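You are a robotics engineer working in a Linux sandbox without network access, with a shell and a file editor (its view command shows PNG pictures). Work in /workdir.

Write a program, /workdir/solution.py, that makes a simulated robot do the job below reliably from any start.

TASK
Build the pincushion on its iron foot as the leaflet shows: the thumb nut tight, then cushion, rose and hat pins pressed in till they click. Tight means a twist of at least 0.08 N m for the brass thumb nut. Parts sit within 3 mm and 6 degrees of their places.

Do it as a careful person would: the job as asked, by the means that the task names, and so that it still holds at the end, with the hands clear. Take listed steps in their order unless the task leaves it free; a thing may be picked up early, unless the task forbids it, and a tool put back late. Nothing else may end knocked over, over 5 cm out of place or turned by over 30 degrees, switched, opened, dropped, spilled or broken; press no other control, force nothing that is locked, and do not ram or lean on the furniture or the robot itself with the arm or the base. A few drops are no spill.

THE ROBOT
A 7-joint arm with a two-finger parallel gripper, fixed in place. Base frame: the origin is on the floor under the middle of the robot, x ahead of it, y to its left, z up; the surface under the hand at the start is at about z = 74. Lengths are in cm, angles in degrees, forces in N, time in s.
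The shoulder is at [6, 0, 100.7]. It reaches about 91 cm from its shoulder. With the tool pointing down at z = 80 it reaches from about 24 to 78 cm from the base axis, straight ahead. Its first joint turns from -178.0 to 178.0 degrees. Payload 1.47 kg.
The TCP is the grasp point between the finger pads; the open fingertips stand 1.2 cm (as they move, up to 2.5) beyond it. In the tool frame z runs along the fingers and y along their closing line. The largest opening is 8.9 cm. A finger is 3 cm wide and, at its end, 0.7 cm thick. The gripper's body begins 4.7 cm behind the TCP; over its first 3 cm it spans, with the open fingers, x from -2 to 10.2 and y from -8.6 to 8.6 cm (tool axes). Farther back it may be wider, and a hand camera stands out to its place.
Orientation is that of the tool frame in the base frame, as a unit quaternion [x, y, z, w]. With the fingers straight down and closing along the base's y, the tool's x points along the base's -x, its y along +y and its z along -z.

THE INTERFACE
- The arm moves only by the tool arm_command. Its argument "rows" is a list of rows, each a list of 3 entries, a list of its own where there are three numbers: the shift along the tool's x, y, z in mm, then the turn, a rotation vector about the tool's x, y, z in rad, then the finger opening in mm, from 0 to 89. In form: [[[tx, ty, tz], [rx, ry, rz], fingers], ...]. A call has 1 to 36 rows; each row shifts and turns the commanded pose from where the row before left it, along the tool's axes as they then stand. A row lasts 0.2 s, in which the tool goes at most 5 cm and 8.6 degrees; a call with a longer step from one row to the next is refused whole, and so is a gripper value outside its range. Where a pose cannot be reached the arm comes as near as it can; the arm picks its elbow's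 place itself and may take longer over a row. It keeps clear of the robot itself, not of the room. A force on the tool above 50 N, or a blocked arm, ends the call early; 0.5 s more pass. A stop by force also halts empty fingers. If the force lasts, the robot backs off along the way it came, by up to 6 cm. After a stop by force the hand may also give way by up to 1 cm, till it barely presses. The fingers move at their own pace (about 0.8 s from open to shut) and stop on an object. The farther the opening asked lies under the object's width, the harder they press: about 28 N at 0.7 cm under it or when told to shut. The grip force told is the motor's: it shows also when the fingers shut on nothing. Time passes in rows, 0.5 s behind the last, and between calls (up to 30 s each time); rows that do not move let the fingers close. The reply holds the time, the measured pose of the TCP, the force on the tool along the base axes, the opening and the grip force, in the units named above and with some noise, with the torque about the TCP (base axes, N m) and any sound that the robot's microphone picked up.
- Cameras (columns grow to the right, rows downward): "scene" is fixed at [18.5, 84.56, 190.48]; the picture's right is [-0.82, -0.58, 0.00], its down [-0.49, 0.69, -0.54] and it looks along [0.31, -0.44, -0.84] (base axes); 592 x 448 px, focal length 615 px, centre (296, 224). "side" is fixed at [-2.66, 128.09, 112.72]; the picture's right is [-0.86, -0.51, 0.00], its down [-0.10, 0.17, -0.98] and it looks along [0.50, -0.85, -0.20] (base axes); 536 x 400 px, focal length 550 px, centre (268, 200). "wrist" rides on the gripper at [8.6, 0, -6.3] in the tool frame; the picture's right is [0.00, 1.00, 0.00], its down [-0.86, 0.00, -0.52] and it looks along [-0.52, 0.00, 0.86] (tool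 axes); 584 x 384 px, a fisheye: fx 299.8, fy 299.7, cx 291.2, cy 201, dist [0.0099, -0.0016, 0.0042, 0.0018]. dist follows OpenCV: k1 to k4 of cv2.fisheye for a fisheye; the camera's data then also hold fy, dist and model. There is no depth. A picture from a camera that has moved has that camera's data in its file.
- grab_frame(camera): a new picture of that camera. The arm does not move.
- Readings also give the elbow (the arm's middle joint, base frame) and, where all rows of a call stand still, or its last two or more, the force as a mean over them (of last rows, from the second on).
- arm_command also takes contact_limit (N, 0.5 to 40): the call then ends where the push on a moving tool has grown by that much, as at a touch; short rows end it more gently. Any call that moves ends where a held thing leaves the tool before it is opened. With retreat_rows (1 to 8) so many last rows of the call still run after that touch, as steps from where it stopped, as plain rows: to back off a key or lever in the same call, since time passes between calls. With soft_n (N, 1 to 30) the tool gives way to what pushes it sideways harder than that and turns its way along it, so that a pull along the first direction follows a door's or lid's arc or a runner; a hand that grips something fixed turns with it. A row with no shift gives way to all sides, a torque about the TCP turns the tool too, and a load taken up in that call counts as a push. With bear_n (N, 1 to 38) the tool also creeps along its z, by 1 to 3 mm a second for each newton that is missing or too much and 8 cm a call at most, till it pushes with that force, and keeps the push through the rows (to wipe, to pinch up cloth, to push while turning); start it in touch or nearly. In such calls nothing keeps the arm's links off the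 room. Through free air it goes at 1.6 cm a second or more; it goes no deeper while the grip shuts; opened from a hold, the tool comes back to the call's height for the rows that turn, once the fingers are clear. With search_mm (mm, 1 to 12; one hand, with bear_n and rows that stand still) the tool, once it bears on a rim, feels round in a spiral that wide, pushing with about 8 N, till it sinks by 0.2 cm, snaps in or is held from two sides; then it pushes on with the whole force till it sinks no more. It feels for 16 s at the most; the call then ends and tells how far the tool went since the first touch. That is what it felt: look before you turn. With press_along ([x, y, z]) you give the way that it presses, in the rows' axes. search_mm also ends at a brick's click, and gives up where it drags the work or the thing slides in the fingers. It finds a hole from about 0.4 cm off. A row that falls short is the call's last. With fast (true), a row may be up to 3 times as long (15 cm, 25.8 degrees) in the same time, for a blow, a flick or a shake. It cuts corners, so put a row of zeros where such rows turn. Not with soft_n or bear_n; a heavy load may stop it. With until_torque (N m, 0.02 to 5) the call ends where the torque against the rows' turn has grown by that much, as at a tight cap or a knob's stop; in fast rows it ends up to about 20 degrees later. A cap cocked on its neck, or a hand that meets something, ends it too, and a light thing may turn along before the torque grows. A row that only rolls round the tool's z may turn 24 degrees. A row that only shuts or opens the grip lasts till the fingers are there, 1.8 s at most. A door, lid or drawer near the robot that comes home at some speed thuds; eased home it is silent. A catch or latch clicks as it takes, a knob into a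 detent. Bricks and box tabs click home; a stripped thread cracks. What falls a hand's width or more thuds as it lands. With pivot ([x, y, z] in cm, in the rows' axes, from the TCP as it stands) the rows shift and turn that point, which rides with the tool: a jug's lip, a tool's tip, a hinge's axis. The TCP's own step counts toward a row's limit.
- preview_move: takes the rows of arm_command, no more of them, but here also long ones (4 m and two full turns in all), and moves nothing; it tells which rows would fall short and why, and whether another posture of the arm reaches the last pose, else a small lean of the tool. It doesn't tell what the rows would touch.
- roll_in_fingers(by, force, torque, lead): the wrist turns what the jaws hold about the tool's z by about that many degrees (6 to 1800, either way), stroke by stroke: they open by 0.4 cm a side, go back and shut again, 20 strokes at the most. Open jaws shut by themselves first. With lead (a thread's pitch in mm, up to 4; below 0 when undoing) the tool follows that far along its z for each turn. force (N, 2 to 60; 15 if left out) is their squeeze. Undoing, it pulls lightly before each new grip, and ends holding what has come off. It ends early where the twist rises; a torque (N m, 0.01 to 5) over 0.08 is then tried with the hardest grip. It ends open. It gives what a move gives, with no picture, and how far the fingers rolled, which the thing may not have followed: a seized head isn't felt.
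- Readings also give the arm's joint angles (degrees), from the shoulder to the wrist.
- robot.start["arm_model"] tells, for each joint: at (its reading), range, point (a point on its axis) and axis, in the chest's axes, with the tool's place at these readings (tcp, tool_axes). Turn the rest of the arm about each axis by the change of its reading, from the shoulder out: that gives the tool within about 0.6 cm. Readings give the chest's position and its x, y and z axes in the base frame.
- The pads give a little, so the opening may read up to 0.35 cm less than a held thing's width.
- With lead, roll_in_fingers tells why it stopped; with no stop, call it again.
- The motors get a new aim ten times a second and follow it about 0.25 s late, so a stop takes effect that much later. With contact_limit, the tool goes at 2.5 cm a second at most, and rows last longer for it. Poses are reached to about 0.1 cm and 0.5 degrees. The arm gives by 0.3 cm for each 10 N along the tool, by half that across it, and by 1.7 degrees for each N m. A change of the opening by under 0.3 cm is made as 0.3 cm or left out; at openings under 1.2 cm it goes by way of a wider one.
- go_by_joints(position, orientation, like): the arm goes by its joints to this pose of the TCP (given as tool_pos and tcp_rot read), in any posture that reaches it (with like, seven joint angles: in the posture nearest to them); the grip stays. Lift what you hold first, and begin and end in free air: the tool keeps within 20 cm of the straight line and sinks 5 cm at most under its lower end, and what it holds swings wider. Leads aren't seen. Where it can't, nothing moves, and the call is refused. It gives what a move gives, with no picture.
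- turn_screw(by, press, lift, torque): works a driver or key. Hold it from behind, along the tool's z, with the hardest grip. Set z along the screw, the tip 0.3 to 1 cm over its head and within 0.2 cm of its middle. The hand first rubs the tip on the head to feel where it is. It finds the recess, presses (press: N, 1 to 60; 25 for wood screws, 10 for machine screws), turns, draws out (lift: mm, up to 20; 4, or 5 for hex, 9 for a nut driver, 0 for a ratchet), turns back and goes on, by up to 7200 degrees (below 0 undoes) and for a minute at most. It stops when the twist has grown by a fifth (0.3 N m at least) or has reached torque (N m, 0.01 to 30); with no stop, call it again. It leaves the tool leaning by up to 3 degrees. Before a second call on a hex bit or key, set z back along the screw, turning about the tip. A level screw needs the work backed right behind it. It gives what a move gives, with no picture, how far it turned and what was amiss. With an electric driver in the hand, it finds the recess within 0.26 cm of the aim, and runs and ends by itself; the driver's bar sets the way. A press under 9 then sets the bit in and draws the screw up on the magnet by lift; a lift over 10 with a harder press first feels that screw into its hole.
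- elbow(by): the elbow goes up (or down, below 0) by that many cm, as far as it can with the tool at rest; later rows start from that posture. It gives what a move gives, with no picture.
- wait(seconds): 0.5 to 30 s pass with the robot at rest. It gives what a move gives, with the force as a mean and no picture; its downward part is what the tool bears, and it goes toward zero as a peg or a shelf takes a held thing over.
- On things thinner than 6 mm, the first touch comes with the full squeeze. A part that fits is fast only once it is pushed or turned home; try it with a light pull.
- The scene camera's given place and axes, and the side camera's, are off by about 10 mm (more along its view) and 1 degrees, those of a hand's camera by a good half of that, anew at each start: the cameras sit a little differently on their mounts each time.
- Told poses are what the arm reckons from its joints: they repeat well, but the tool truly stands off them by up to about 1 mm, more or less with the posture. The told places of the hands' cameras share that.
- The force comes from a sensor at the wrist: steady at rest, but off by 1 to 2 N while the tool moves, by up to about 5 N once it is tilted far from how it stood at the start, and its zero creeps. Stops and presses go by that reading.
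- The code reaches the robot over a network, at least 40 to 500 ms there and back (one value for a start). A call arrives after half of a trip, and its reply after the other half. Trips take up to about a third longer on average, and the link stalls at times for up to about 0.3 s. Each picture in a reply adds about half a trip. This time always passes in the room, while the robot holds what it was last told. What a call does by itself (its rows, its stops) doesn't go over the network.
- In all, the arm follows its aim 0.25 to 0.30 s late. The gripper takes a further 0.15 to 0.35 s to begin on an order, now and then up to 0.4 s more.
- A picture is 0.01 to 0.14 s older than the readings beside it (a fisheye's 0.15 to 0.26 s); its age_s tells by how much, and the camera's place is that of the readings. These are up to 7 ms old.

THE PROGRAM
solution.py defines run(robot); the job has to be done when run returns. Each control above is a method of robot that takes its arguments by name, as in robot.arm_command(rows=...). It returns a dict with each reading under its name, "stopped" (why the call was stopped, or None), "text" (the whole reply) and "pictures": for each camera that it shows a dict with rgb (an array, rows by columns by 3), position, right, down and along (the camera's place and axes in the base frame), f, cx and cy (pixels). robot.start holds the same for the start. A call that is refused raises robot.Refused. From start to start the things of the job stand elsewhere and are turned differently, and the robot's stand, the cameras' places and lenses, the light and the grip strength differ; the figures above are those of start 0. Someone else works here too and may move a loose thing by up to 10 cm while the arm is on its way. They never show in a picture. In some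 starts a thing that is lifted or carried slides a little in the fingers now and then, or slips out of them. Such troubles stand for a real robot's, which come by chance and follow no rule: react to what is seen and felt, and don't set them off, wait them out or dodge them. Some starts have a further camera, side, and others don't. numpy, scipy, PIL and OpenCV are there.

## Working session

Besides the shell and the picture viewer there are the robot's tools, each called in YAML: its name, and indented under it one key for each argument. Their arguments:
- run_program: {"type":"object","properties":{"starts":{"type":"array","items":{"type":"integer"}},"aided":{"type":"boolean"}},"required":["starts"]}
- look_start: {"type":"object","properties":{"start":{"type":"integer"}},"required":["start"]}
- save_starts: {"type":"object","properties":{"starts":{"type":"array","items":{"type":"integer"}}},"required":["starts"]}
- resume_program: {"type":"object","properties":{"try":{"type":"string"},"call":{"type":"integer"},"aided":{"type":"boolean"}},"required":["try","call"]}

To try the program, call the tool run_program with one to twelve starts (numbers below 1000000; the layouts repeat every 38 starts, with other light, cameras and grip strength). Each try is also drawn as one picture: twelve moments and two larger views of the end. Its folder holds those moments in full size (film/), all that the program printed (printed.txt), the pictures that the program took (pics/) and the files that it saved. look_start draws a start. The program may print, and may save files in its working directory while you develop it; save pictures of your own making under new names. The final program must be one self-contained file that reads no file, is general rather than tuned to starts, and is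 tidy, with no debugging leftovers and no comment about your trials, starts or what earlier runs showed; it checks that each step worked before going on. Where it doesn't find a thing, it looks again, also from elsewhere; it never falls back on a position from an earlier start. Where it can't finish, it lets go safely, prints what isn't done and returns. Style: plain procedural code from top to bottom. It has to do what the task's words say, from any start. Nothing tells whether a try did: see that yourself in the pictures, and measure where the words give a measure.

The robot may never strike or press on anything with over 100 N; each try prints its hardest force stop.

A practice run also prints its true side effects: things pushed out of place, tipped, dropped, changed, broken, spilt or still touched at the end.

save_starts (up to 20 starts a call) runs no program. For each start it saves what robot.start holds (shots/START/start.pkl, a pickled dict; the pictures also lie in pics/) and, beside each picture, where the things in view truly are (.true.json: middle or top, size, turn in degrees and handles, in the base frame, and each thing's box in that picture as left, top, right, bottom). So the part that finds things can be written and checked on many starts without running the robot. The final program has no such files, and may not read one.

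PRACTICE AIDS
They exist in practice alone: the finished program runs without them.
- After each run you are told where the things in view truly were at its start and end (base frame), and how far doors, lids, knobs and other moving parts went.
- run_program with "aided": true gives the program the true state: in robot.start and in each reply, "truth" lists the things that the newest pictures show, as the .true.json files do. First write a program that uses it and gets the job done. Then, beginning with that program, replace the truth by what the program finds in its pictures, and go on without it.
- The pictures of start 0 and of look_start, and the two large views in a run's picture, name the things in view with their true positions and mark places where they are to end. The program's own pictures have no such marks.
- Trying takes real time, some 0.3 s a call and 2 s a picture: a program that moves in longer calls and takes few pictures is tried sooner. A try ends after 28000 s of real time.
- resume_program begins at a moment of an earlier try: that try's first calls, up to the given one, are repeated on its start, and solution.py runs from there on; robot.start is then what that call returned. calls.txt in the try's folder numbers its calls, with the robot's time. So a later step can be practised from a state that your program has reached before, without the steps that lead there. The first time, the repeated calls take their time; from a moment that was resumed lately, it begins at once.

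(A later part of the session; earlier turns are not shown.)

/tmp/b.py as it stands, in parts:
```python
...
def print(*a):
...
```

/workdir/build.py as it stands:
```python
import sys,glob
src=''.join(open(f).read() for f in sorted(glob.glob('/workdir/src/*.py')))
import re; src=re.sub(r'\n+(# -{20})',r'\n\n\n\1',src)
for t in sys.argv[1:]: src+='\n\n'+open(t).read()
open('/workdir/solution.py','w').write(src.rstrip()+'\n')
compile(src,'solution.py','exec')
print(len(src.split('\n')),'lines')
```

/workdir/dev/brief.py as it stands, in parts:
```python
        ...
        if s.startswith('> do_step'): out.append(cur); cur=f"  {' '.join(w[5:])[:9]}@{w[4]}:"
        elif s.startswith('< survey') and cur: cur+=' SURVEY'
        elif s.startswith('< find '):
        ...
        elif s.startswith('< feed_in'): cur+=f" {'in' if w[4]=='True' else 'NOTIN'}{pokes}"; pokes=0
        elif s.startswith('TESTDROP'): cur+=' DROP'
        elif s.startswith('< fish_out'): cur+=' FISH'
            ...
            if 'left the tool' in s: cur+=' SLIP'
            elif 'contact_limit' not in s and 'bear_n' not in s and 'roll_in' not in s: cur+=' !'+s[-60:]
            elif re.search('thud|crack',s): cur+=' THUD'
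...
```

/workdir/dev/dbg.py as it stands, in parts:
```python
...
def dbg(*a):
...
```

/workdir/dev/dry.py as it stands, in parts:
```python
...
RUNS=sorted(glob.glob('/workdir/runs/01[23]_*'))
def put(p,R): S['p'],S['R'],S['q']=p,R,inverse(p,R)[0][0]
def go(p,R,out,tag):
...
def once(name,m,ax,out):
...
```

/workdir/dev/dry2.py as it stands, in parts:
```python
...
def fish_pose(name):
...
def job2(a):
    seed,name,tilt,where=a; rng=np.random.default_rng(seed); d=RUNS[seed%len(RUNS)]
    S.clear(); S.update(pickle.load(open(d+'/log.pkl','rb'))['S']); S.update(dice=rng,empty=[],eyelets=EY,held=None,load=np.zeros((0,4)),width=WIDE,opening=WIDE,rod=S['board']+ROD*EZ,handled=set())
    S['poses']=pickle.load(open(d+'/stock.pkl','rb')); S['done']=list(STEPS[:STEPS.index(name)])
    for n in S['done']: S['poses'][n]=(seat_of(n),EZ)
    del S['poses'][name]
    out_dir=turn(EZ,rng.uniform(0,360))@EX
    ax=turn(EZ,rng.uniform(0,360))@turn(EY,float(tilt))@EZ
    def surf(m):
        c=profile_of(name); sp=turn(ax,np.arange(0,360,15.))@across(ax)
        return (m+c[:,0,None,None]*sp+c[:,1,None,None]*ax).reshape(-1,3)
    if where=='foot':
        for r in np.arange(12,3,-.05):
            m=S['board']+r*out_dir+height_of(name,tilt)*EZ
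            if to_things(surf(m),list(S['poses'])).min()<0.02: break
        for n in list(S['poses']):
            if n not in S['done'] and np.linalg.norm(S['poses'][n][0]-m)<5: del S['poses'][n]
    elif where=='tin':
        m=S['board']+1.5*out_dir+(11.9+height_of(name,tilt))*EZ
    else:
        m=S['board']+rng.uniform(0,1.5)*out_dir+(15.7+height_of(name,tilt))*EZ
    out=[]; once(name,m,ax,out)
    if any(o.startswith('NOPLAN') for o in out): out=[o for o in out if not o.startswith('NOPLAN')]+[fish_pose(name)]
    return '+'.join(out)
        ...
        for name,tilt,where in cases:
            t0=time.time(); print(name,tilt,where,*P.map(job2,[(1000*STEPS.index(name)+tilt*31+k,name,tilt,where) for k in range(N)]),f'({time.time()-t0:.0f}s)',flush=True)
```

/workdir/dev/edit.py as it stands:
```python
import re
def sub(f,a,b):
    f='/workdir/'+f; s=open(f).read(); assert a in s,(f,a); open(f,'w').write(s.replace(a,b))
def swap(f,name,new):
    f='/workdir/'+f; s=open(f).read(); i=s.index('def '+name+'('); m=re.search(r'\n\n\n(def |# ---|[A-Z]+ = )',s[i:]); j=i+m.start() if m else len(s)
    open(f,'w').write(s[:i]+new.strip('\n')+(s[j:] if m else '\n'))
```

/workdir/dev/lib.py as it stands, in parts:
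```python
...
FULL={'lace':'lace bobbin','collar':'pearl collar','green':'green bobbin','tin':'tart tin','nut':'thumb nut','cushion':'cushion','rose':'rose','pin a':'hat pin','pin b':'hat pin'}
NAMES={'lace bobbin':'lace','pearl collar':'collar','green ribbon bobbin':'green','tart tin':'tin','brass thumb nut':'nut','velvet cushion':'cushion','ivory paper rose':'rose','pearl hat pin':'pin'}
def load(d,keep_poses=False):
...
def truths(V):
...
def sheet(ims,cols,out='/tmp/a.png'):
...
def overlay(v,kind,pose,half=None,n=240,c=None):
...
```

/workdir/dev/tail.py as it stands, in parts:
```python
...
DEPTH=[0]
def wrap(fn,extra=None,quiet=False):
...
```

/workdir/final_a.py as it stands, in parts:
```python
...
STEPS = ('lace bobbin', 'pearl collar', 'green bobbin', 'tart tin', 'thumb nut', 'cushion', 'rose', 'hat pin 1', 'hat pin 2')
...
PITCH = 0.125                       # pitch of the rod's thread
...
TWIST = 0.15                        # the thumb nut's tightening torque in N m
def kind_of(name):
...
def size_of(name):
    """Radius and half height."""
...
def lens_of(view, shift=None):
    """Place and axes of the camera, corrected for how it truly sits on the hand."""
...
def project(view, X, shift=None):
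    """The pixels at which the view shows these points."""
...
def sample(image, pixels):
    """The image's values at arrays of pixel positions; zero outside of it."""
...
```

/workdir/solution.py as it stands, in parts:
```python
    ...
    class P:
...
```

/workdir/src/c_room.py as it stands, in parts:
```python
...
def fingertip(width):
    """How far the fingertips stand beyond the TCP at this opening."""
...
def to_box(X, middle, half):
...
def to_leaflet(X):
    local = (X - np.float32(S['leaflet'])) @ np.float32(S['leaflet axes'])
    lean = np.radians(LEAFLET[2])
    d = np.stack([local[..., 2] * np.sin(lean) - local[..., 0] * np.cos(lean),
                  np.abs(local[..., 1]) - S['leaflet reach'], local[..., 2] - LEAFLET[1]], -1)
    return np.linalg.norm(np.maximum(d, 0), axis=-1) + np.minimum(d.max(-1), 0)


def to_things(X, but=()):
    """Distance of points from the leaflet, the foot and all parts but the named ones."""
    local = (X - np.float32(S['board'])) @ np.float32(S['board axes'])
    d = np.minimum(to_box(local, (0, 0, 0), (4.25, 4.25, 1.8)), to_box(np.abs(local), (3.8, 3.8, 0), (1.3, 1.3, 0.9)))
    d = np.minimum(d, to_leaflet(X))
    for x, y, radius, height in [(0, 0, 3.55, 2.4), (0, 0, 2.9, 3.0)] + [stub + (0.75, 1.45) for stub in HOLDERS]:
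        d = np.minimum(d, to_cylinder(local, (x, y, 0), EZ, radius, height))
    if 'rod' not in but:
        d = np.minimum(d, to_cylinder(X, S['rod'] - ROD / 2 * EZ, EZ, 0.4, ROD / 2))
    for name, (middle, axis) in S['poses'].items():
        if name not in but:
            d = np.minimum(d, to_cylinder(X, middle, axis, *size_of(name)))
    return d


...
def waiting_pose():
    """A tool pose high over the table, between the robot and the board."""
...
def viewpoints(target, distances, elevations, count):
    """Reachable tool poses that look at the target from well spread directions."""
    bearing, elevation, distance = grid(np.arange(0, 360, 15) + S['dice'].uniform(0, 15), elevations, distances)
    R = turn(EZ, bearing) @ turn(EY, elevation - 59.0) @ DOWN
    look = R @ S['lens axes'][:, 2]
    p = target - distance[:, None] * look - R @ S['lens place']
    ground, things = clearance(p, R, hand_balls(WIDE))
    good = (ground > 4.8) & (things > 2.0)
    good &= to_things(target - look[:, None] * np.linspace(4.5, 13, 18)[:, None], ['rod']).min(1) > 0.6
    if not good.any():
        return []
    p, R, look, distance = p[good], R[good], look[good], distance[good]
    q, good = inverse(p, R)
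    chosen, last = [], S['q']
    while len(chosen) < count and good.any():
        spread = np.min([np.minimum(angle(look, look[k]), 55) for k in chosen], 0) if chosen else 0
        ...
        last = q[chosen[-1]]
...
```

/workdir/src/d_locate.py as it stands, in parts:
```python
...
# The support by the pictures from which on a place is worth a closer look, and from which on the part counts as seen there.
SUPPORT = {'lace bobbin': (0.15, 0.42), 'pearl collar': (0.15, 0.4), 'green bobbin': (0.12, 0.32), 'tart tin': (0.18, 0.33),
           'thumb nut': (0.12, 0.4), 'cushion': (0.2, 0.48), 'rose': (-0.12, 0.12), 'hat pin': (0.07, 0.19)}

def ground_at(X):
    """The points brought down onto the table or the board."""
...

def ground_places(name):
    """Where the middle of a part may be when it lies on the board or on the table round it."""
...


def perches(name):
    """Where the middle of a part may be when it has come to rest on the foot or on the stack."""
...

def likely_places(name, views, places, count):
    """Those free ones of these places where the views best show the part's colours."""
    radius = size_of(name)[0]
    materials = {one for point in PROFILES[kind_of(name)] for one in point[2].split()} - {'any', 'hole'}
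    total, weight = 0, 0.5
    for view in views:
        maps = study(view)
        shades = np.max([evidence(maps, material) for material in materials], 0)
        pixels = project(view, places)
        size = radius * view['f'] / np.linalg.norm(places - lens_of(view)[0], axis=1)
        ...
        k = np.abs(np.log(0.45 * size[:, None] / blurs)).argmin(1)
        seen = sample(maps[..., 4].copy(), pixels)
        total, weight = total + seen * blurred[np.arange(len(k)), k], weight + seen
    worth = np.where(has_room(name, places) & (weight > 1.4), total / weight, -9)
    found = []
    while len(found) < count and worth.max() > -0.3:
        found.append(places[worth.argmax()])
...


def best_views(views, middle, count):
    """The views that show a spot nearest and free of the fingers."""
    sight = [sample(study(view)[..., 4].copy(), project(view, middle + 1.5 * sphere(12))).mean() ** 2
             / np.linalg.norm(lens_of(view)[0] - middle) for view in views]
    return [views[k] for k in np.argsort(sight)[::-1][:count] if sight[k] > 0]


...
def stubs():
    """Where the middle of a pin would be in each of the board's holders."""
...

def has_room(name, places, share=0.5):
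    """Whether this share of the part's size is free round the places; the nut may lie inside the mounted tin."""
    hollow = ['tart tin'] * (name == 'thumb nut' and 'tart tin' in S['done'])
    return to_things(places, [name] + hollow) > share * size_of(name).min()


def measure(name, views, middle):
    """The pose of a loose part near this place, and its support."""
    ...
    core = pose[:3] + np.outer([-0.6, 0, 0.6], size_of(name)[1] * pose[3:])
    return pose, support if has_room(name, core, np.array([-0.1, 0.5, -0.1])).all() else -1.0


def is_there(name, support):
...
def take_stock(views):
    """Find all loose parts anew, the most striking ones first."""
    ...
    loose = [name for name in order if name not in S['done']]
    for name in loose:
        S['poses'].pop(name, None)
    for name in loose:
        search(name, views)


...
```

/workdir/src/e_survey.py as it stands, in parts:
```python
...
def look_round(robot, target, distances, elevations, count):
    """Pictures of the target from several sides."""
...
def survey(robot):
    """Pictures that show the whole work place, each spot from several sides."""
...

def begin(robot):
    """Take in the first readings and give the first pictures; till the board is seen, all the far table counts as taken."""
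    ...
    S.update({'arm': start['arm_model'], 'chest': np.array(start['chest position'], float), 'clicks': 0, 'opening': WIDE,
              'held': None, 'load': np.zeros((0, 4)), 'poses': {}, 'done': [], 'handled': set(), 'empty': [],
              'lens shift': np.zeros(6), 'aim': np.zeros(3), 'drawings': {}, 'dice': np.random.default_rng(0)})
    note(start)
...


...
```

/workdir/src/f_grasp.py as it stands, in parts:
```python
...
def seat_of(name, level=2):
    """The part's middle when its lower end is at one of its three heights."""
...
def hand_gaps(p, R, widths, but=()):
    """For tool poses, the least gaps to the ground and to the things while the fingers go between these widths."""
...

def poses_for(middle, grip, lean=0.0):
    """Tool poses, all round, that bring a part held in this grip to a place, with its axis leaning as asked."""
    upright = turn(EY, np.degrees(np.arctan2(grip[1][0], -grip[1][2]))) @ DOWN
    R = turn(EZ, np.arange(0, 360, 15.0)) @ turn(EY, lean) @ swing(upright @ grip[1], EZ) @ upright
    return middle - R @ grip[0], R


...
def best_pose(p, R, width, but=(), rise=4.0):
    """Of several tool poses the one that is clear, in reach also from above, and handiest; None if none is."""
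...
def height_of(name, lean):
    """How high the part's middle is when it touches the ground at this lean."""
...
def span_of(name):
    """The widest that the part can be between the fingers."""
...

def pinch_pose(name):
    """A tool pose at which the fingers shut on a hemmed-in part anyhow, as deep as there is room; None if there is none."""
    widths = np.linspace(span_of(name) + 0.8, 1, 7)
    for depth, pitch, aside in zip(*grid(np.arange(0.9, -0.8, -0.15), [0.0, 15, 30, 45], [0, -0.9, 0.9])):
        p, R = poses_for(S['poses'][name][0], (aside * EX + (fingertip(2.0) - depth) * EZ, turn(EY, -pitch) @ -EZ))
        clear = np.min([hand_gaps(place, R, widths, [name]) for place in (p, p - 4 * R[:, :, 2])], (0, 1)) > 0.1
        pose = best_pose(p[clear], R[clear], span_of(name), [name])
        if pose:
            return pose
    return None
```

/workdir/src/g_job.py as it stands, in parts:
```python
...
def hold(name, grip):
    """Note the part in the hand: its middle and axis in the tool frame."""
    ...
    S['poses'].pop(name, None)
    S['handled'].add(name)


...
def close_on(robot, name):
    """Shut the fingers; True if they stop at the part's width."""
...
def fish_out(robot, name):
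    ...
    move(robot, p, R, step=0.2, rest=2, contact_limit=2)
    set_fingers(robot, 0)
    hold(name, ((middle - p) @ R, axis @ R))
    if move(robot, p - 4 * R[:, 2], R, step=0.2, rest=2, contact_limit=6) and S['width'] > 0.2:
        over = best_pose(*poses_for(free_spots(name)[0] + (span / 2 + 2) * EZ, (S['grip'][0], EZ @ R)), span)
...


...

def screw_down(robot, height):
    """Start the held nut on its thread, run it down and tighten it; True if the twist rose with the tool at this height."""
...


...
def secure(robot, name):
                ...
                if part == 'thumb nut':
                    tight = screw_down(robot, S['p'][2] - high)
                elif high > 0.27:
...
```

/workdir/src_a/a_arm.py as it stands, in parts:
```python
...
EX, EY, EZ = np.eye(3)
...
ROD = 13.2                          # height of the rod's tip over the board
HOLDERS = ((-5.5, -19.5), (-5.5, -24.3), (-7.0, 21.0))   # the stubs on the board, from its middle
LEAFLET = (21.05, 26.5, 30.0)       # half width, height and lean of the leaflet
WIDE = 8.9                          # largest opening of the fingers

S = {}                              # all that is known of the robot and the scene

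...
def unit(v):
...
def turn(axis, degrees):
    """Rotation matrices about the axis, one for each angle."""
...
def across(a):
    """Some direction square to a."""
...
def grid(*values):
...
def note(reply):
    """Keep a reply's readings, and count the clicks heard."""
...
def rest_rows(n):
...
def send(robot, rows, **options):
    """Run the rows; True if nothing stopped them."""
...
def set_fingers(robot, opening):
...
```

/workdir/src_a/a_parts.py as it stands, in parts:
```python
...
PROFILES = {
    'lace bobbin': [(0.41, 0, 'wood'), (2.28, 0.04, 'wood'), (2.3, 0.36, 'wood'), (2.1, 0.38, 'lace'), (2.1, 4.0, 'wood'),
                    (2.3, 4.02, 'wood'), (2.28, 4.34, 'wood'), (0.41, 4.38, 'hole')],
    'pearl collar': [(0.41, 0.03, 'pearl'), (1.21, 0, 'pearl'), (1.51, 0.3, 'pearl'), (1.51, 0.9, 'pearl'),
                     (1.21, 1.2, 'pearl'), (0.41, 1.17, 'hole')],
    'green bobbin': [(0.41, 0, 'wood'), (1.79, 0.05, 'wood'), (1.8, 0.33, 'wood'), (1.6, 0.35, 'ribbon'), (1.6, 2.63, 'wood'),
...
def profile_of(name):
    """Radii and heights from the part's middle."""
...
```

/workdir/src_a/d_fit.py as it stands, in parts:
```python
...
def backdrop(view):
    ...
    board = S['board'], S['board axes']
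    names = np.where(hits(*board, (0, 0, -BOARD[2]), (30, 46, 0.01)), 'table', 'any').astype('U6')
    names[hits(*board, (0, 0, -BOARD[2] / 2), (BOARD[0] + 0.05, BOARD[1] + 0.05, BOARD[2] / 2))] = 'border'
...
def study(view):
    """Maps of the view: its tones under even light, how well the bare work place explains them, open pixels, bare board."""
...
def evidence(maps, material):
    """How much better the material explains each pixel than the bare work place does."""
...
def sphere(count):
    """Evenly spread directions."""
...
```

```bash
cd /workdir && cat > /tmp/e3.py <<'EOF'
exec(open('/workdir/dev/edit.py').read())
# --- room
sub('src/a_arm.py',"""LEAFLET = (21.05, 26.5, 30.0)       # half width, height and lean of the leaflet
""","""LEAFLET = (21.05, 26.5, 30.0)       # half width, height and lean of the leaflet
DESK = (40.0, 74.0)                 # how far the table reaches from the board's middle, across and along
CLUTTER = ((12, -76, 0), (28, 26, 14))   # middle and half size of the table's corner where other things are kept
""")
sub('src/c_room.py','''    """Distance of points from the leaflet, the foot and all parts but the named ones."""''',
 '''    """Distance of points from the foot, the leaflet, the table's far end and all parts but the named ones."""''')
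sub('src/c_room.py',"""    d = np.minimum(d, to_leaflet(X))
""","""    d = np.min([d, to_leaflet(X), to_box(local, *CLUTTER), local[..., 1] + DESK[1]], 0)
""")
sub('src/c_room.py',"np.linspace(4.5, 13, 18)[:, None]","np.arange(4.5, 20, 0.5)[:, None]")
sub('src/d_fit.py',"(30, 46, 0.01)","DESK + (0.01,)")
# --- locate
swap('src/d_locate.py','ground_places','''
def ground_places(name, across_board, along_board):
    """Where the middle of a part may be when it lies on the board or the table, this far from the board's middle."""
    spots = np.stack(grid(np.arange(-across_board, 26, 0.5), np.arange(-along_board, along_board, 0.5), [0]), -1) + S['board']
    return ground_at(spots[np.linalg.norm(spots[:, :2], axis=1) < 88]) + size_of(name).min() * EZ
''')
sub('src/d_locate.py','''def likely_places(''','''def in_sight(view, places):
    """One for the places that neither the fingers nor the mounted parts hide in the view."""
    way = unit(lens_of(view)[0] - places)
    seen = sample(study(view)[..., 4].copy(), project(view, places))
    for name in S['done']:
        to_part = S['poses'][name][0] - places
        seen *= ((to_part * way).sum(1) < 2.5) | (np.linalg.norm(np.cross(to_part, way), axis=1) > size_of(name)[0])
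    return seen


def likely_places(''')
sub('src/d_locate.py',"""    radius = size_of(name)[0]
    materials =""","""    radius, places = size_of(name)[0], places[has_room(name, places)]
    materials =""")
sub('src/d_locate.py',"""        maps = study(view)
        shades = np.max([evidence(maps, material) for material in materials], 0)
""","""        shades = np.max([evidence(study(view), material) for material in materials], 0)
""")
sub('src/d_locate.py',"seen = sample(maps[..., 4].copy(), pixels)\n","seen = in_sight(view, places)\n")
sub('src/d_locate.py',"np.where(has_room(name, places) & (weight > 1.4),","np.where(weight > 1.4,")
swap('src/d_locate.py','best_views','''
def best_views(views, middle, count):
    """The views that show a spot nearest and least hidden."""
    sight = [in_sight(view, middle + 1.5 * sphere(12)).mean() ** 2 / np.linalg.norm(lens_of(view)[0] - middle) for view in views]
    return [views[k] for k in np.argsort(sight)[::-1][:count] if sight[k] > 0]
''')
swap('src/d_locate.py','has_room','''
def has_room(name, places, share=0.5):
    """Whether this share of the part's thickness is free round the places; the nut may lie inside the mounted tin."""
    hollow = ['tart tin'] * (name == 'thumb nut' and 'tart tin' in S['done'])
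    return to_things(places, [name] + hollow) > share * size_of(name).min() * (kind_of(name) != 'hat pin') - 0.1
''')
sub('src/d_locate.py',"np.array([-0.1, 0.5, -0.1])","np.array([0, 0.6, 0])")
sub('src/d_locate.py',"def has_room(name, places, share=0.5)","def has_room(name, places, share=0.7)")
swap('src/d_locate.py','search','''
def search(name, views, wide=False):
    """Poses in which the views may show a loose part, the likeliest first; wide takes in the stack and the whole table."""
    S['poses'].pop(name, None)
    likely = likely_places(name, views, ground_places(name, 26, 46), 5)
    if wide:
        likely = likely_places(name, views, ground_places(name, 39, 62), 9) + likely_places(name, views, perches(name), 4)
    for places in [stubs()[has_room(name, stubs())]] * (kind_of(name) == 'hat pin') + [likely]:
        fits = [measure(name, best_views(views, place, 4), place) for place in places]
        fits = [found for found, place in zip(fits, places) if np.linalg.norm(found[0][:3] - place) < 4]
        for pose, support in sorted(fits, key=lambda found: -found[1]):
            if support > SUPPORT[kind_of(name)][0]:
                yield pose
''')
sub('src/d_locate.py',"""    for name in loose:
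        search(name, views)
""","""    for name in loose:
        pose = next(search(name, views), None)
        if pose is not None:
            S['poses'][name] = np.split(pose, 2)
""")
# --- survey
sub('src/e_survey.py','''def begin(''','''def survey_further(robot):
    """Pictures of where else a dropped part may have got to: all round the foot, and the rest of the table."""
    views = []
    for x, y in ((7, 0), (0, 7), (-7, 0), (0, -7)):
        views += look_round(robot, S['board'] + [x, y, 2], [24, 29], [45, 60, 75], 2)
    for x, y in ((8, -34), (-24, -38), (-28, -12), (-28, 14), (-22, 42), (6, 42)):
        views += look_round(robot, S['board'] + [x, y, 0], [33, 37], [55, 70, 85], 2)
    return views


def begin(''')
sub('src/e_survey.py',"""'done': [], 'handled': set(), 'empty': [],
              'lens shift': np.zeros(6), 'aim': np.zeros(3), 'drawings'""","""'done': [], 'lens shift': np.zeros(6),
              'aim': np.zeros(3), 'drawings'""")
sub('src/g_job.py',"    S['handled'].add(name)\n","")
swap('src/e_survey.py','find','''
def look_closely(robot, name):
    """Measure a loose part from close by, where it is thought to be; True if it is there."""
    middle = S['poses'][name][0]
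    set_fingers(robot, WIDE)
    views = look_round(robot, middle, [14, 17, 20, 24, 29], [35, 50, 65, 80], 4)
    pose, support = measure(name, views, middle)
    if np.linalg.norm(pose[:3] - middle) > 1:
        pose, support = measure(name, views, pose[:3])
    del S['poses'][name]
    if len(views) > 1 and is_there(name, support) and np.linalg.norm(pose[:3] - middle) < 3:
        S['poses'][name] = np.split(pose, 2)
    return name in S['poses']


def find(robot, name):
    """Measure a loose part from close by; where it isn't, look for it anew, and then more widely. True if it was found."""
    if name in S['poses'] and look_closely(robot, name):
        return True
    for wide in (False, True, True):
        views = survey(robot)
        take_stock(views)
        if wide:
            views += survey_further(robot)
        tried = []
        for pose in search(name, views, wide):
            if len(tried) < 2 + 3 * wide and all(np.linalg.norm(pose[:3] - place) > 1.5 for place in tried):
                tried.append(pose[:3])
                S['poses'][name] = np.split(pose, 2)
                if look_closely(robot, name):
                    return True
    return False
''')
# --- nut
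swap('src/g_job.py','screw_down','''
def screw_down(robot, way):
    """Start the held nut on its thread, run it down about this far and tighten it; True if the twist rose as asked."""
    lowest = S['p'][2] - way - 0.15
    if way > 0.27:
        send(robot, [[[0, 0, 0], [0, 0, 0.15], 10 * S['opening']]] * 10, bear_n=4)
    for _ in range(6):
        if not close_on(robot, 'thumb nut'):
            break
        by = float(np.clip(360 * (S['p'][2] - lowest) / PITCH, 360, 1800))
        reply = note(robot.roll_in_fingers(by=by, force=20, torque=TWIST, lead=10 * PITCH))
        S['opening'] = S['width']
        if 'torque asked' in str(reply['stopped']):
            return True
        if S['p'][2] < lowest + 0.03:
            break
    return False
''')
sub('src/g_job.py',"screw_down(robot, S['p'][2] - high)","screw_down(robot, high)")
# --- pinch
sub('src/f_grasp.py','def poses_for(middle, grip, lean=0.0):','def poses_for(middle, grip, lean=0.0, step=15.0):')
sub('src/f_grasp.py','R = turn(EZ, np.arange(0, 360, 15.0)) @ turn(EY, lean)','R = turn(EZ, np.arange(0, 360, step)) @ turn(EY, lean)')
swap('src/f_grasp.py','pinch_pose','''
def pinch_pose(name):
    """A tool pose at which the fingers shut on a hemmed-in part anyhow, as deep as there is room; None if there is none."""
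    widths = np.linspace(span_of(name) + 0.8, 1, 7)
    depth, pitch, aside = grid(np.arange(-0.45, 1, 0.15), [0.0, 15, 30, 45], [0, -0.6, 0.6, -1.15, 1.15])
    for k in np.argsort(0.2 * np.abs(aside) + 0.004 * pitch - depth):
        grip = aside[k] * EX + (fingertip(2.0) - depth[k]) * EZ, turn(EY, -pitch[k]) @ -EZ
        p, R = poses_for(S['poses'][name][0], grip, step=5.0)
        for back, some in ((0, widths[:1]), (0, widths), (4, widths)):
            if len(p):
                clear = np.minimum(*hand_gaps(p - back * R[:, :, 2], R, some, [name])) > 0.05
                p, R = p[clear], R[clear]
        pose = best_pose(p, R, span_of(name), [name])
        if pose:
            return pose
    return None
''')
sub('src/g_job.py',"rest=2, contact_limit=6) and S['width'] > 0.2","rest=2, contact_limit=10) and S['width'] > 0.2")
sub('src/g_job.py',"""    set_fingers(robot, 0)
    hold(""","""    set_fingers(robot, 0)
    send(robot, rest_rows(3))
    hold(""")
EOF
python3 /tmp/e3.py && python3 build.py && cp final_a.py solution.py && cat > dev/evalloc.py <<'EOF'
exec(open('/workdir/dev/lib.py').read())
import time,itertools
from multiprocessing import Pool
cv2.setNumThreads(1)
def job(d):
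    V=load(d); W=list(itertools.takewhile(lambda v:v['tag']=='survey',V)); T=truths(W); out=[d]; t0=time.time(); S['done']=[]
    take_stock(W)
    for n in STEPS:
        c=[T[k] for k in T if k in FULL and FULL[k]==kind_of(n)]
        if n not in S['poses']: out.append(n+' NONE'); continue
        if not c: continue
        e=min(np.linalg.norm(t['centre']-S['poses'][n][0]) for t in c)
        if e>.5: out.append('%s %.1f'%(n,e))
    return ' | '.join(out)+' %.0fs'%(time.time()-t0)
if __name__=='__main__':
    with Pool(2) as P:
        print(*[r[5:] for r in P.map(job,sorted(x for a in sys.argv[1:] for x in glob.glob(a)))],sep='; ')
EOF
OMP_NUM_THREADS=1 OPENBLAS_NUM_THREADS=1 timeout 570 python3 dev/evalloc.py 'runs/019_*' 'runs/02[014]_*'
```

```text
1608 lines
019_start1 25s; 019_start10 23s; 019_start11 23s; 019_start15 26s; 019_start20 25s; 019_start22 24s; 019_start27 24s; 019_start28 24s; 019_start3 21s; 019_start31 26s; 019_start34 25s; 019_start6 25s; 020_start12 24s; 020_start13 20s; 020_start6 23s; 020_start8 27s; 021_start14 25s; 021_start17 24s; 021_start19 22s; 021_start23 22s; 021_start24 22s; 021_start26 23s; 021_start29 26s; 021_start30 25s; 021_start32 23s; 021_start33 23s; 021_start37 24s; 021_start73 24s; 024_start200 25s; 024_start201 25s; 024_start202 25s; 024_start203 23s; 024_start204 24s; 024_start205 24s; 024_start206 24s; 024_start207 23s; 024_start208 25s; 024_start209 24s; 024_start210 21s; 024_start211 22s
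```

```bash
cd /workdir && cat > /tmp/t3.py <<'EOF'
exec(open('/workdir/dev/lib.py').read())
import time,itertools
from multiprocessing import Pool
cv2.setNumThreads(1)
def job(d):
    V=load(d); out=[]; rng=np.random.default_rng(0)
    for tag,g in itertools.groupby(V,lambda v:v['tag']):
        W=list(g)
        if not tag or not tag.startswith('find:'): continue
        name=tag[5:]; W=W[:4]
        if len(W)<2: continue
        # the spot that the views look at
        A=sum(np.eye(3)-np.outer(v['told'][1][:,2],v['told'][1][:,2]) for v in W); b=sum((np.eye(3)-np.outer(v['told'][1][:,2],v['told'][1][:,2]))@v['told'][0] for v in W)
        c=np.linalg.solve(A,b)
        T=[t for v in W for t in v['truth'] or [] if FULL.get(NAMES.get(t['name']),'hat pin' if 'hat pin' in t['name'] else '')==kind_of(name)]
        e=min([np.linalg.norm(t['centre']-c) for t in T] or [99])
        tilt=min(T,key=lambda t:np.linalg.norm(t['centre']-c))['tilt'] if T else -1
        if e<2 and tilt<5 and kind_of(name)!='rose': continue
        S['poses']={}; S['done']=[]
        pose,sup=measure(name,W,c)
        out.append((kind_of(name),e<2,round(float(sup),2),tilt,d[5:],W[0]['n']))
    return out
with Pool(2) as P: R=sum(P.map(job,sorted(glob.glob('runs/01[89]_*')+glob.glob('runs/02[014]_*'))),[])
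for k in PROFILES:
    print(k,SUPPORT[k],'true',[r[2:4] for r in sorted(r for r in R if r[0]==k and r[1])][:9],'false',[r[2:3]+r[4:] for r in sorted(r for r in R if r[0]==k and not r[1])][::-1][:9])
EOF
OMP_NUM_THREADS=1 OPENBLAS_NUM_THREADS=1 timeout 570 python3 /tmp/t3.py
```

```text
lace bobbin (0.15, 0.42) true [(0.54, 58), (0.61, 71), (0.61, 90), (0.64, 90), (0.67, 90), (0.72, 90), (0.73, 22)] false [(0.85, '021_start24', 9), (0.8, '019_start1', 9), (0.74, '019_start34', 9), (0.71, '018_start0', 9), (-1.0, '019_start11', 9)]
pearl collar (0.15, 0.4) true [(0.62, 32), (0.63, 41), (0.67, 41), (0.83, 180)] false [(-0.23, '020_start12', 41)]
green bobbin (0.12, 0.32) true [(0.42, 90), (0.46, 90), (0.48, 90), (0.51, 90), (0.55, 90), (0.65, 22), (0.66, 25), (0.67, 25), (0.68, 22)] false [(0.71, '021_start73', 29)]
tart tin (0.18, 0.33) true [(0.38, 180), (0.38, 180), (0.39, 180), (0.4, 180), (0.43, 161), (0.45, 161), (0.48, 180)] false [(0.92, '024_start201', 100), (0.83, '024_start202', 109), (0.78, '024_start208', 117), (0.78, '018_start7', 39), (0.71, '024_start209', 63), (0.48, '024_start201', 81)]
thumb nut (0.12, 0.4) true [(0.58, 90), (0.61, 69), (0.63, 69), (0.63, 69), (0.63, 90), (0.64, 64), (0.64, 67), (0.66, 64), (0.66, 64)] false []
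cushion (0.2, 0.48) true [(0.56, 27), (0.56, 87), (0.57, 87), (0.61, 19), (0.61, 23), (0.62, 27), (0.63, 27), (0.64, 26), (0.65, 23)] false [(0.75, '018_start2', 68)]
rose (-0.12, 0.12) true [(-0.19, 0), (0.12, 156), (0.16, 158), (0.21, 39), (0.22, 86), (0.23, 37), (0.23, 158), (0.24, 0), (0.24, 0)] false [(0.32, '018_start34', 107), (0.27, '018_start34', 113), (0.25, '019_start27', 113), (0.24, '024_start202', 238), (-1.0, '024_start200', 129), (-1.0, '024_start200', 124), (-1.0, '024_start200', 119), (-1.0, '024_start200', 114)]
hat pin (0.07, 0.19) true [(0.36, 83), (0.38, 90), (0.45, 90), (0.45, 90), (0.46, 90), (0.47, 83), (0.47, 98), (0.47, 111), (0.48, 127)] false [(-0.06, '024_start201', 288), (-0.54, '019_start1', 131)]
```

```bash
cd /workdir && for s in 201 204 205 206; do awk '/TESTDROP rose/{f=1} f' runs/024_start$s/dbg.txt | grep -E "fit " | head -2 | cut -c1-120; done; echo; cat runs/0{18,19,20,21,24}_*/dbg.txt | awk '/> see_on_stack/{k="stack";n=$NF} /> pick_up/{k="pick";n=$NF} /> line_up/{k="grip";n=$NF} /> mount/{k="grip";n=$NF} /^ *fit / && n=="rose"{for(i=1;i<=NF;i++) if($i=="support") print k,$(i+1)}' | python3 -c "
import sys,collections,numpy as np
d=collections.defaultdict(list)
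for l in sys.stdin: k,v=l.split(); d[k].append(float(v))
for k,v in d.items(): print(k,len(v),np.percentile(v,[0,2,5,10,15,20,30,50,80,100]).round(2))"; cat runs/0{18,19,20,21,24}_*/dbg.txt | grep -A1 "> pick_up.*rose" | grep fit | awk '{for(i=1;i<=NF;i++) if($i=="support") print $(i+1)}' | sort -n | head -12 | tr '\n' ' '
```

```text
      fit [208, 209, 210] shift [-0.48 -1.51  0.66] turn 0.0 support 0.15 / 0.12 before: err [ 0.37  1.49 -0.79] 
      fit [208, 209, 210] shift [-0.47 -1.51 -0.04] turn 0.0 support 0.15 / 0.12 before: err [ 0.37  1.49 -0.09] 
      fit [102, 103, 104] shift [-0.25 -1.09  0.63] turn 0.0 support 0.06 / 0.12 before: err [ 0.06  1.11 -0.8 ] 
      fit [102, 103, 104] shift [-0.25 -1.1  -0.07] turn 0.0 support 0.06 / 0.12 before: err [ 0.06  1.11 -0.1 ] 
      fit [159, 160, 161] shift [ 0.13 -1.34  0.61] turn 0.0 support 0.07 / 0.12 before: err [-0.31  1.32 -0.7 ] 
      fit [159, 160, 161] shift [ 0.37 -1.31 -0.11] turn 0.0 support 0.07 / 0.12 before: err [-0.31  1.32 -0.  ] 
      fit [84, 85, 86] shift [-1.17  1.16  0.56] turn 0.0 support 0.11 / 0.12 before: err [ 1.07 -1.36 -0.71] 
      fit [84, 85, 86] shift [-1.16  1.16 -0.14] turn 0.0 support 0.10 / 0.12 before: err [ 1.07 -1.36 -0.01] 

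pick 69 [0.16 0.17 0.18 0.19 0.2  0.22 0.28 0.32 0.36 0.47]
grip 334 [0.08 0.08 0.09 0.1  0.11 0.12 0.14 0.16 0.21 0.39]
stack 112 [-1.   -0.35 -0.35 -0.32  0.07  0.16  0.22  0.23  0.27  0.34]
0.16 0.17 0.18 0.18 0.19 0.19 0.19 0.20 0.20 0.21 0.22 0.22 
```

```bash
cd /workdir && python3 - <<'EOF'
exec(open('/workdir/dev/edit.py').read())
sub('src/d_locate.py',"'rose': (-0.12, 0.12)","'rose': (-0.12, 0.08)")
sub('src/d_locate.py',"'tart tin': (0.18, 0.33)","'tart tin': (0.18, 0.3)")
EOF
cat > /tmp/t4.py <<'EOF'
exec(open('/workdir/dev/lib.py').read())
import time,itertools
from multiprocessing import Pool
cv2.setNumThreads(1)
def job(a):
    d,name,c=a; V=load('runs/024_start%d'%d,True); out=[f'{d} {name}']
    sv=[v for v in V if v['tag']=='survey']
    for k in (0,1,2):
        W=sv[len(sv)-9*(k+1):len(sv)-9*k]
        for wide in (False,True):
            t0=time.time(); P=list(search(name,W,wide))
            out.append(f"{'W' if wide else 'n'}{[round(float(np.linalg.norm(p[:3]-c)),1) for p in P]} {time.time()-t0:.0f}s")
    return ' '.join(out)
with Pool(2) as P:
    for r in P.map(job,[(208,'thumb nut',[66.3,9.3,76.4]),(211,'hat pin 2',[59,12.3,77]),(207,'green bobbin',[30.2,5.3,75.5]),(202,'hat pin 2',[34.8,-34.6,74.5]),(200,'rose',[47.5,12.8,75]),(204,'hat pin 2',[75.5,-4.7,74.7])]): print(r)
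EOF
OMP_NUM_THREADS=1 OPENBLAS_NUM_THREADS=1 timeout 570 python3 /tmp/t4.py
```

```text
208 thumb nut n[0.1] 2s W[0.1] 2s n[0.1] 2s W[0.1] 1s n[0.2] 2s W[0.1] 2s
211 hat pin 2 n[0.1] 6s W[0.1] 12s n[0.3] 6s W[0.1] 11s n[0.1] 6s W[0.0, 0.1] 11s
207 green bobbin n[] 4s W[0.2, 0.2] 5s n[] 3s W[0.2, 0.2] 5s n[] 3s W[0.2, 0.2, 0.2, 27.4] 5s
202 hat pin 2 n[] 5s W[3.6] 10s n[] 5s W[2.2, 2.2] 11s n[] 6s W[3.7] 11s
200 rose n[0.1] 2s W[0.1] 5s n[0.2] 2s W[47.5, 43.9, 0.2] 6s n[] 2s W[47.2, 46.4, 36.6] 5s
204 hat pin 2 n[0.0, 0.0] 6s W[0.0, 0.5] 11s n[0.0] 5s W[0.6] 10s n[0.1] 5s W[0.0] 10s
```

```bash
cd /workdir && cat > /tmp/t5.py <<'EOF'
exec(open('/workdir/dev/lib.py').read())
V=load('runs/024_start200',True); name='rose'; c=np.array([47.5,12.8,75])
sv=[v for v in V if v['tag']=='survey']; ims=[]
S['poses'].pop(name,None)
for k in (1,2):
    W=sv[len(sv)-9*(k+1):len(sv)-9*k]
    for place in likely_places(name,W,ground_places(name,39,62),9):
        B=best_views(W,place,4); pose,sup=measure(name,B,place); print(k,(place-S['board']).round(1),(pose[:3]-S['board']).round(1),round(sup,2),len(B))
        if k==2 and (sup>-0.12 or np.linalg.norm(place-c)<3): ims+=[overlay(v,name,pose,5,200) for v in (B*4)[:4]]
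sheet(ims,8)
EOF
python3 /tmp/t5.py
```

```text
1 [-39.  -46.5   0. ] [-41.9 -45.6   0.2] 0.25 1
1 [-39.  -39.5   0. ] [-41.5 -44.2   0.6] 0.25 1
1 [-16.5  -5.    0. ] [-16.9  -5.1   0. ] -0.04 4
2 [-39.  -45.5   0. ] [-41.4 -44.7   0.6] 0.26 1
2 [-39.  -39.5   0. ] [-41.4 -44.5   0.6] 0.26 1
2 [-39. -42.   0.] [-41.4 -44.5   0.6] 0.26 1
2 [-39.  -33.5   0. ] [-41.9 -32.    0.3] 0.25 1
```

View /tmp/a.png

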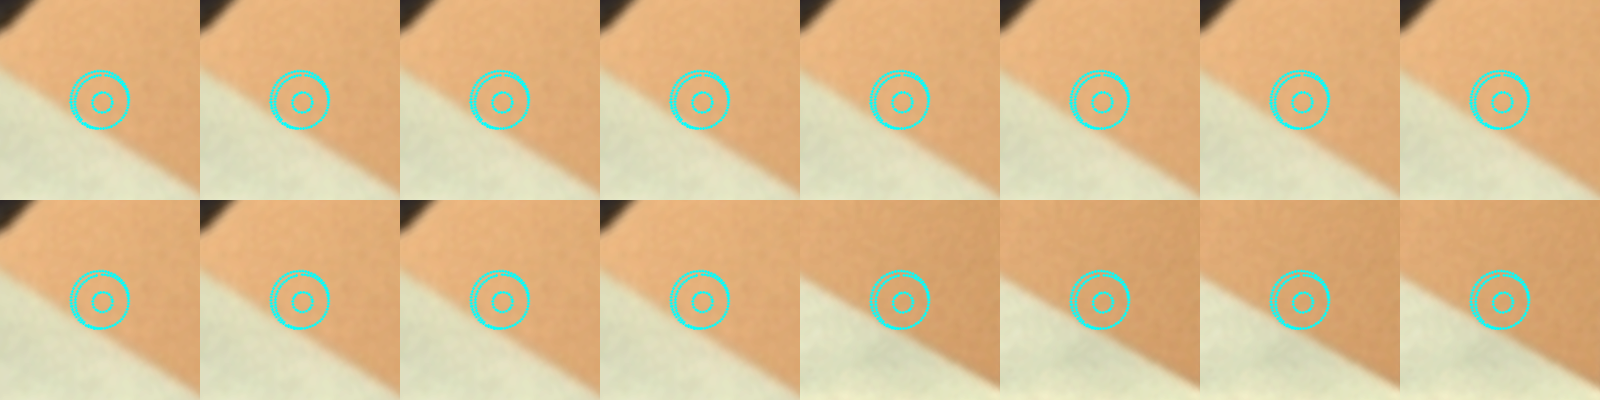

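```bash
cd /workdir && python3 - <<'EOF'
exec(open('/workdir/dev/edit.py').read())
swap('src/d_locate.py','has_room','''
def has_room(name, places, share=0.7):
    """Whether places are on the table with this share of the part's thickness free; the nut may lie in the mounted tin."""
    hollow = ['tart tin'] * (name == 'thumb nut' and 'tart tin' in S['done'])
    free = to_things(places, [name] + hollow) > share * size_of(name).min() * (kind_of(name) != 'hat pin') - 0.1
    return free & (np.abs(places - S['board'])[:, :2] < np.subtract(DESK, 2)).all(1)
''')
sub('src/d_locate.py',"ground_places(name, 39, 62)","ground_places(name, 36, 62)")
sub('src/d_locate.py',"worth.max() > -0.3","worth.max() > -0.45")
EOF
cat > dev/dry3.py <<'EOF'
exec(open('/workdir/dev/dry2.py').read().split("if __name__")[0])
def setup(seed,name):
    rng=np.random.default_rng(seed); d=RUNS[seed%len(RUNS)]
    S.clear(); S.update(pickle.load(open(d+'/log.pkl','rb'))['S']); S.update(dice=rng,eyelets=EY,held=None,load=np.zeros((0,4)),width=WIDE,opening=WIDE,rod=S['board']+ROD*EZ)
    S['poses']=pickle.load(open(d+'/stock.pkl','rb')); S['done']=list(STEPS[:STEPS.index(name)])
    for n in S['done']: S['poses'][n]=(seat_of(n),EZ)
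    del S['poses'][name]; return rng
def job3(seed):
    setup(seed,'hat pin 2'); put(*waiting_pose()); out=[str(S['board'][:2].round())]
    for T,D,E in [([x,y,2],[24,29],[45,60,75]) for x,y in ((7, 0), (0, 7), (-7, 0), (0, -7))]+[([x,y,0],[33,37],[55,70,85]) for x,y in ((8, -34), (-24, -38), (-28, -12), (-28, 14), (-22, 42), (6, 42))]:
        vp=viewpoints(S['board']+T,D,E,2); out.append(str(len(vp)))
        for p,R in vp: go(p,R,out,'v')
    return ' '.join(out)
def job4(a):
    seed,name,tilt,where=a; rng=setup(seed,name); ax=turn(EZ,rng.uniform(0,360))@turn(EY,float(tilt))@EZ
    if where=='leaf':
        if rng.random()<.6 and tilt>60: ax=turn(EZ,rng.normal(90,6))@turn(EY,float(tilt))@EZ
        c=profile_of(name); sp=turn(ax,np.arange(0,360,15.))@across(ax); surf=(c[:,0,None,None]*sp+c[:,1,None,None]*ax).reshape(-1,3)
        y=rng.uniform(-19,19)
        for x in np.arange(-6,2,.05):
            m=S['leaflet']+S['leaflet axes']@[x,y,height_of(name,tilt)]
            if to_leaflet(m+surf).min()<-0.15: break
    else:
        m=ground_at(S['board']+[rng.uniform(-35,-24),rng.uniform(-48,48),0])+height_of(name,tilt)*EZ
    for n in list(S['poses']):
        if n not in S['done'] and np.linalg.norm(S['poses'][n][0]-m)<5: del S['poses'][n]
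    out=[]; once(name,m,ax,out)
    if any(o.startswith('NOPLAN') for o in out): out=[o for o in out if not o.startswith('NOPLAN')]+[fish_pose(name)+f'@r{np.linalg.norm(m[:2]):.0f}']
    return '+'.join(out)
if __name__=='__main__':
    with Pool(2) as P:
        if sys.argv[1]=='s': print(*P.map(job3,range(12)),sep='\n')
        else:
          for name,tilt in [('hat pin 2',87),('thumb nut',68),('rose',36),('green bobbin',90),('pearl collar',0)]:
            t0=time.time(); print(name,tilt,sys.argv[1],*P.map(job4,[(1000*STEPS.index(name)+k,name,tilt,sys.argv[1]) for k in range(8)]),f'({time.time()-t0:.0f}s)',flush=True)
EOF
export OMP_NUM_THREADS=1 OPENBLAS_NUM_THREADS=1; timeout 570 sh -c 'python3 dev/dry3.py s; python3 dev/dry3.py leaf; python3 dev/dry3.py far'
```

```text
Traceback (most recent call last):
  File "/workdir/dev/dry3.py", line 1, in <module>
    exec(open('/workdir/dev/dry2.py').read().split("if __name__")[0])
    ~~~~^^^^^^^^^^^^^^^^^^^^^^^^^^^^^^^^^^^^^^^^^^^^^^^^^^^^^^^^^^^^^
  File "<string>", line 1
    exec(open('/workdir/dev/dry.py').read().split("
                                                  ^
SyntaxError: unterminated string literal (detected at line 1)
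Traceback (most recent call last):
  File "/workdir/dev/dry3.py", line 1, in <module>
    exec(open('/workdir/dev/dry2.py').read().split("if __name__")[0])
    ~~~~^^^^^^^^^^^^^^^^^^^^^^^^^^^^^^^^^^^^^^^^^^^^^^^^^^^^^^^^^^^^^
  File "<string>", line 1
    exec(open('/workdir/dev/dry.py').read().split("
                                                  ^
SyntaxError: unterminated string literal (detected at line 1)
Traceback (most recent call last):
  File "/workdir/dev/dry3.py", line 1, in <module>
    exec(open('/workdir/dev/dry2.py').read().split("if __name__")[0])
    ~~~~^^^^^^^^^^^^^^^^^^^^^^^^^^^^^^^^^^^^^^^^^^^^^^^^^^^^^^^^^^^^^
  File "<string>", line 1
    exec(open('/workdir/dev/dry.py').read().split("
                                                  ^
SyntaxError: unterminated string literal (detected at line 1)
```

```bash
cd /workdir && sed -i '1s/.*/exec(open("\/workdir\/dev\/dry2.py").read().split("\\nif __name__")[0])/' dev/dry3.py && export OMP_NUM_THREADS=1 OPENBLAS_NUM_THREADS=1; timeout 570 sh -c 'python3 dev/dry3.py s; python3 dev/dry3.py leaf; python3 dev/dry3.py far'
```

```text
[59.  8.] 2 2 2 2 2 2 2 2 2 2
[59. 28.] 2 2 2 2 2 2 2 2 2 0
[59.  8.] 2 2 2 2 2 2 2 2 2 2
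[60. 18.] 2 2 2 2 2 2 2 2 2 0
[65. 13.] 2 2 2 2 2 2 2 2 2 0
[60. -2.] 2 2 2 2 2 2 2 2 2 2
[65.  8.] 2 2 2 2 2 2 2 2 2 1
[60. 13.] 2 2 2 2 2 2 2 2 2 2
[59. -2.] 2 2 2 2 2 2 2 2 2 2
[60. 23.] 2 2 2 2 2 2 2 2 2 0
[60. 18.] 2 2 2 2 2 2 2 2 2 0
[60. -2.] 2 2 2 2 2 2 2 2 2 2
hat pin 2 87 leaf NOFISH@r82 fish-0.5/-0/p30/177@r81 fish0.5/1/p0/95@r74 fish-0.1/-1/p0/7@r77 fish-0.5/0/p30/177@r84 fish-0.1/0/p0/99@r75 NOFISH@r75 NOFISH@r83 (11s)
thumb nut 68 leaf ok fish0.9/-1/p0/22@r78 ok fish-0.4/0/p45/142@r81 fish-0.2/-1/p0/148@r72 fish0.2/0/p30/158@r84 ok ok (13s)
rose 36 leaf fish0.2/-1/p0/108@r76 fish0.6/-1/p0/118@r78 fish0.9/-1/p0/121@r76 fish0.9/-1/p0/55@r76 fish0.4/-1/p0/55@r75 fish-0.2/-0/p30/55@r83 fish-0.2/-1/p0/124@r74 fish-0.4/1/p15/81@r82 (16s)
green bobbin 90 leaf ok fish0.9/0/p30/169@r84 ok fish0.9/-0/p30/159@r82 fish0.9/-1/p0/8@r76 fish0.9/0/p30/176@r82 fish0.6/0/p30/175@r80 fish0.9/-1/p0/4@r75 (22s)
pearl collar 0 leaf fish-0.4/-1/p30/90@r80 fish-0.2/-1/p0/90@r75 fish0.1/-1/p0/90@r75 ok fish0.1/-1/p0/90@r75 ok NOFISH@r75 fish-0.0/-1/p30/90@r81 (16s)
hat pin 2 87 far ok ok ok L38 ok ok ok ok (4s)
thumb nut 68 far ok ok ok ok L15 ok ok ok (8s)
rose 36 far ok L0 L0 ok ok ok ok ok (6s)
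green bobbin 90 far ok ok ok ok ok ok ok ok (3s)
pearl collar 0 far ok ok ok ok ok ok ok ok (5s)
```

```bash
cd /workdir && python3 - <<'EOF'
exec(open('/workdir/dev/edit.py').read())
sub('src/f_grasp.py',"""                clear = np.minimum(*hand_gaps(p - back * R[:, :, 2], R, some, [name])) > 0.05
                p, R = p[clear], R[clear]
""","""                ground, things = hand_gaps(p - back * R[:, :, 2], R, some, [name])
                clear = (ground > 0.1) & (things > -0.1)
                p, R = p[clear], R[clear]
""")
s=open('/workdir/dev/drop.py').read()
s+='''
wrap('survey_further'); wrap('look_closely',x_find,True)
_measure=measure
def measure(name,views,middle):
    r=_measure(name,views,middle)
    if S.get('tag','').startswith('look_closely'): dbg('  '*DEPTH[0]+'measure',[v['n'] for v in views],middle,r[0],f'{r[1]:.2f}')
    return r
'''
open('/workdir/dev/drop.py','w').write(s)
sub('dev/brief.py',"        elif s.startswith('TESTDROP')","        elif s.startswith('< survey_further'): cur+=' WIDE'\n        elif s.startswith('< look_closely') and w[4]=='False': cur+=' EMPTY'\n        elif s.startswith('TESTDROP')")
sub('dev/brief.py',"s.startswith('< survey') and cur","s.startswith('< survey ') and cur")
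sub('dev/brief.py',"cur+=' !'+s[-60:]","cur+=' thud' if s.endswith('thud') else ' !'+s[-60:]")
EOF
python3 build.py dev/dbg.py dev/tail.py dev/drop.py; python3 -m pyflakes solution.py 2>/dev/null | head
```

```text
1733 lines
```

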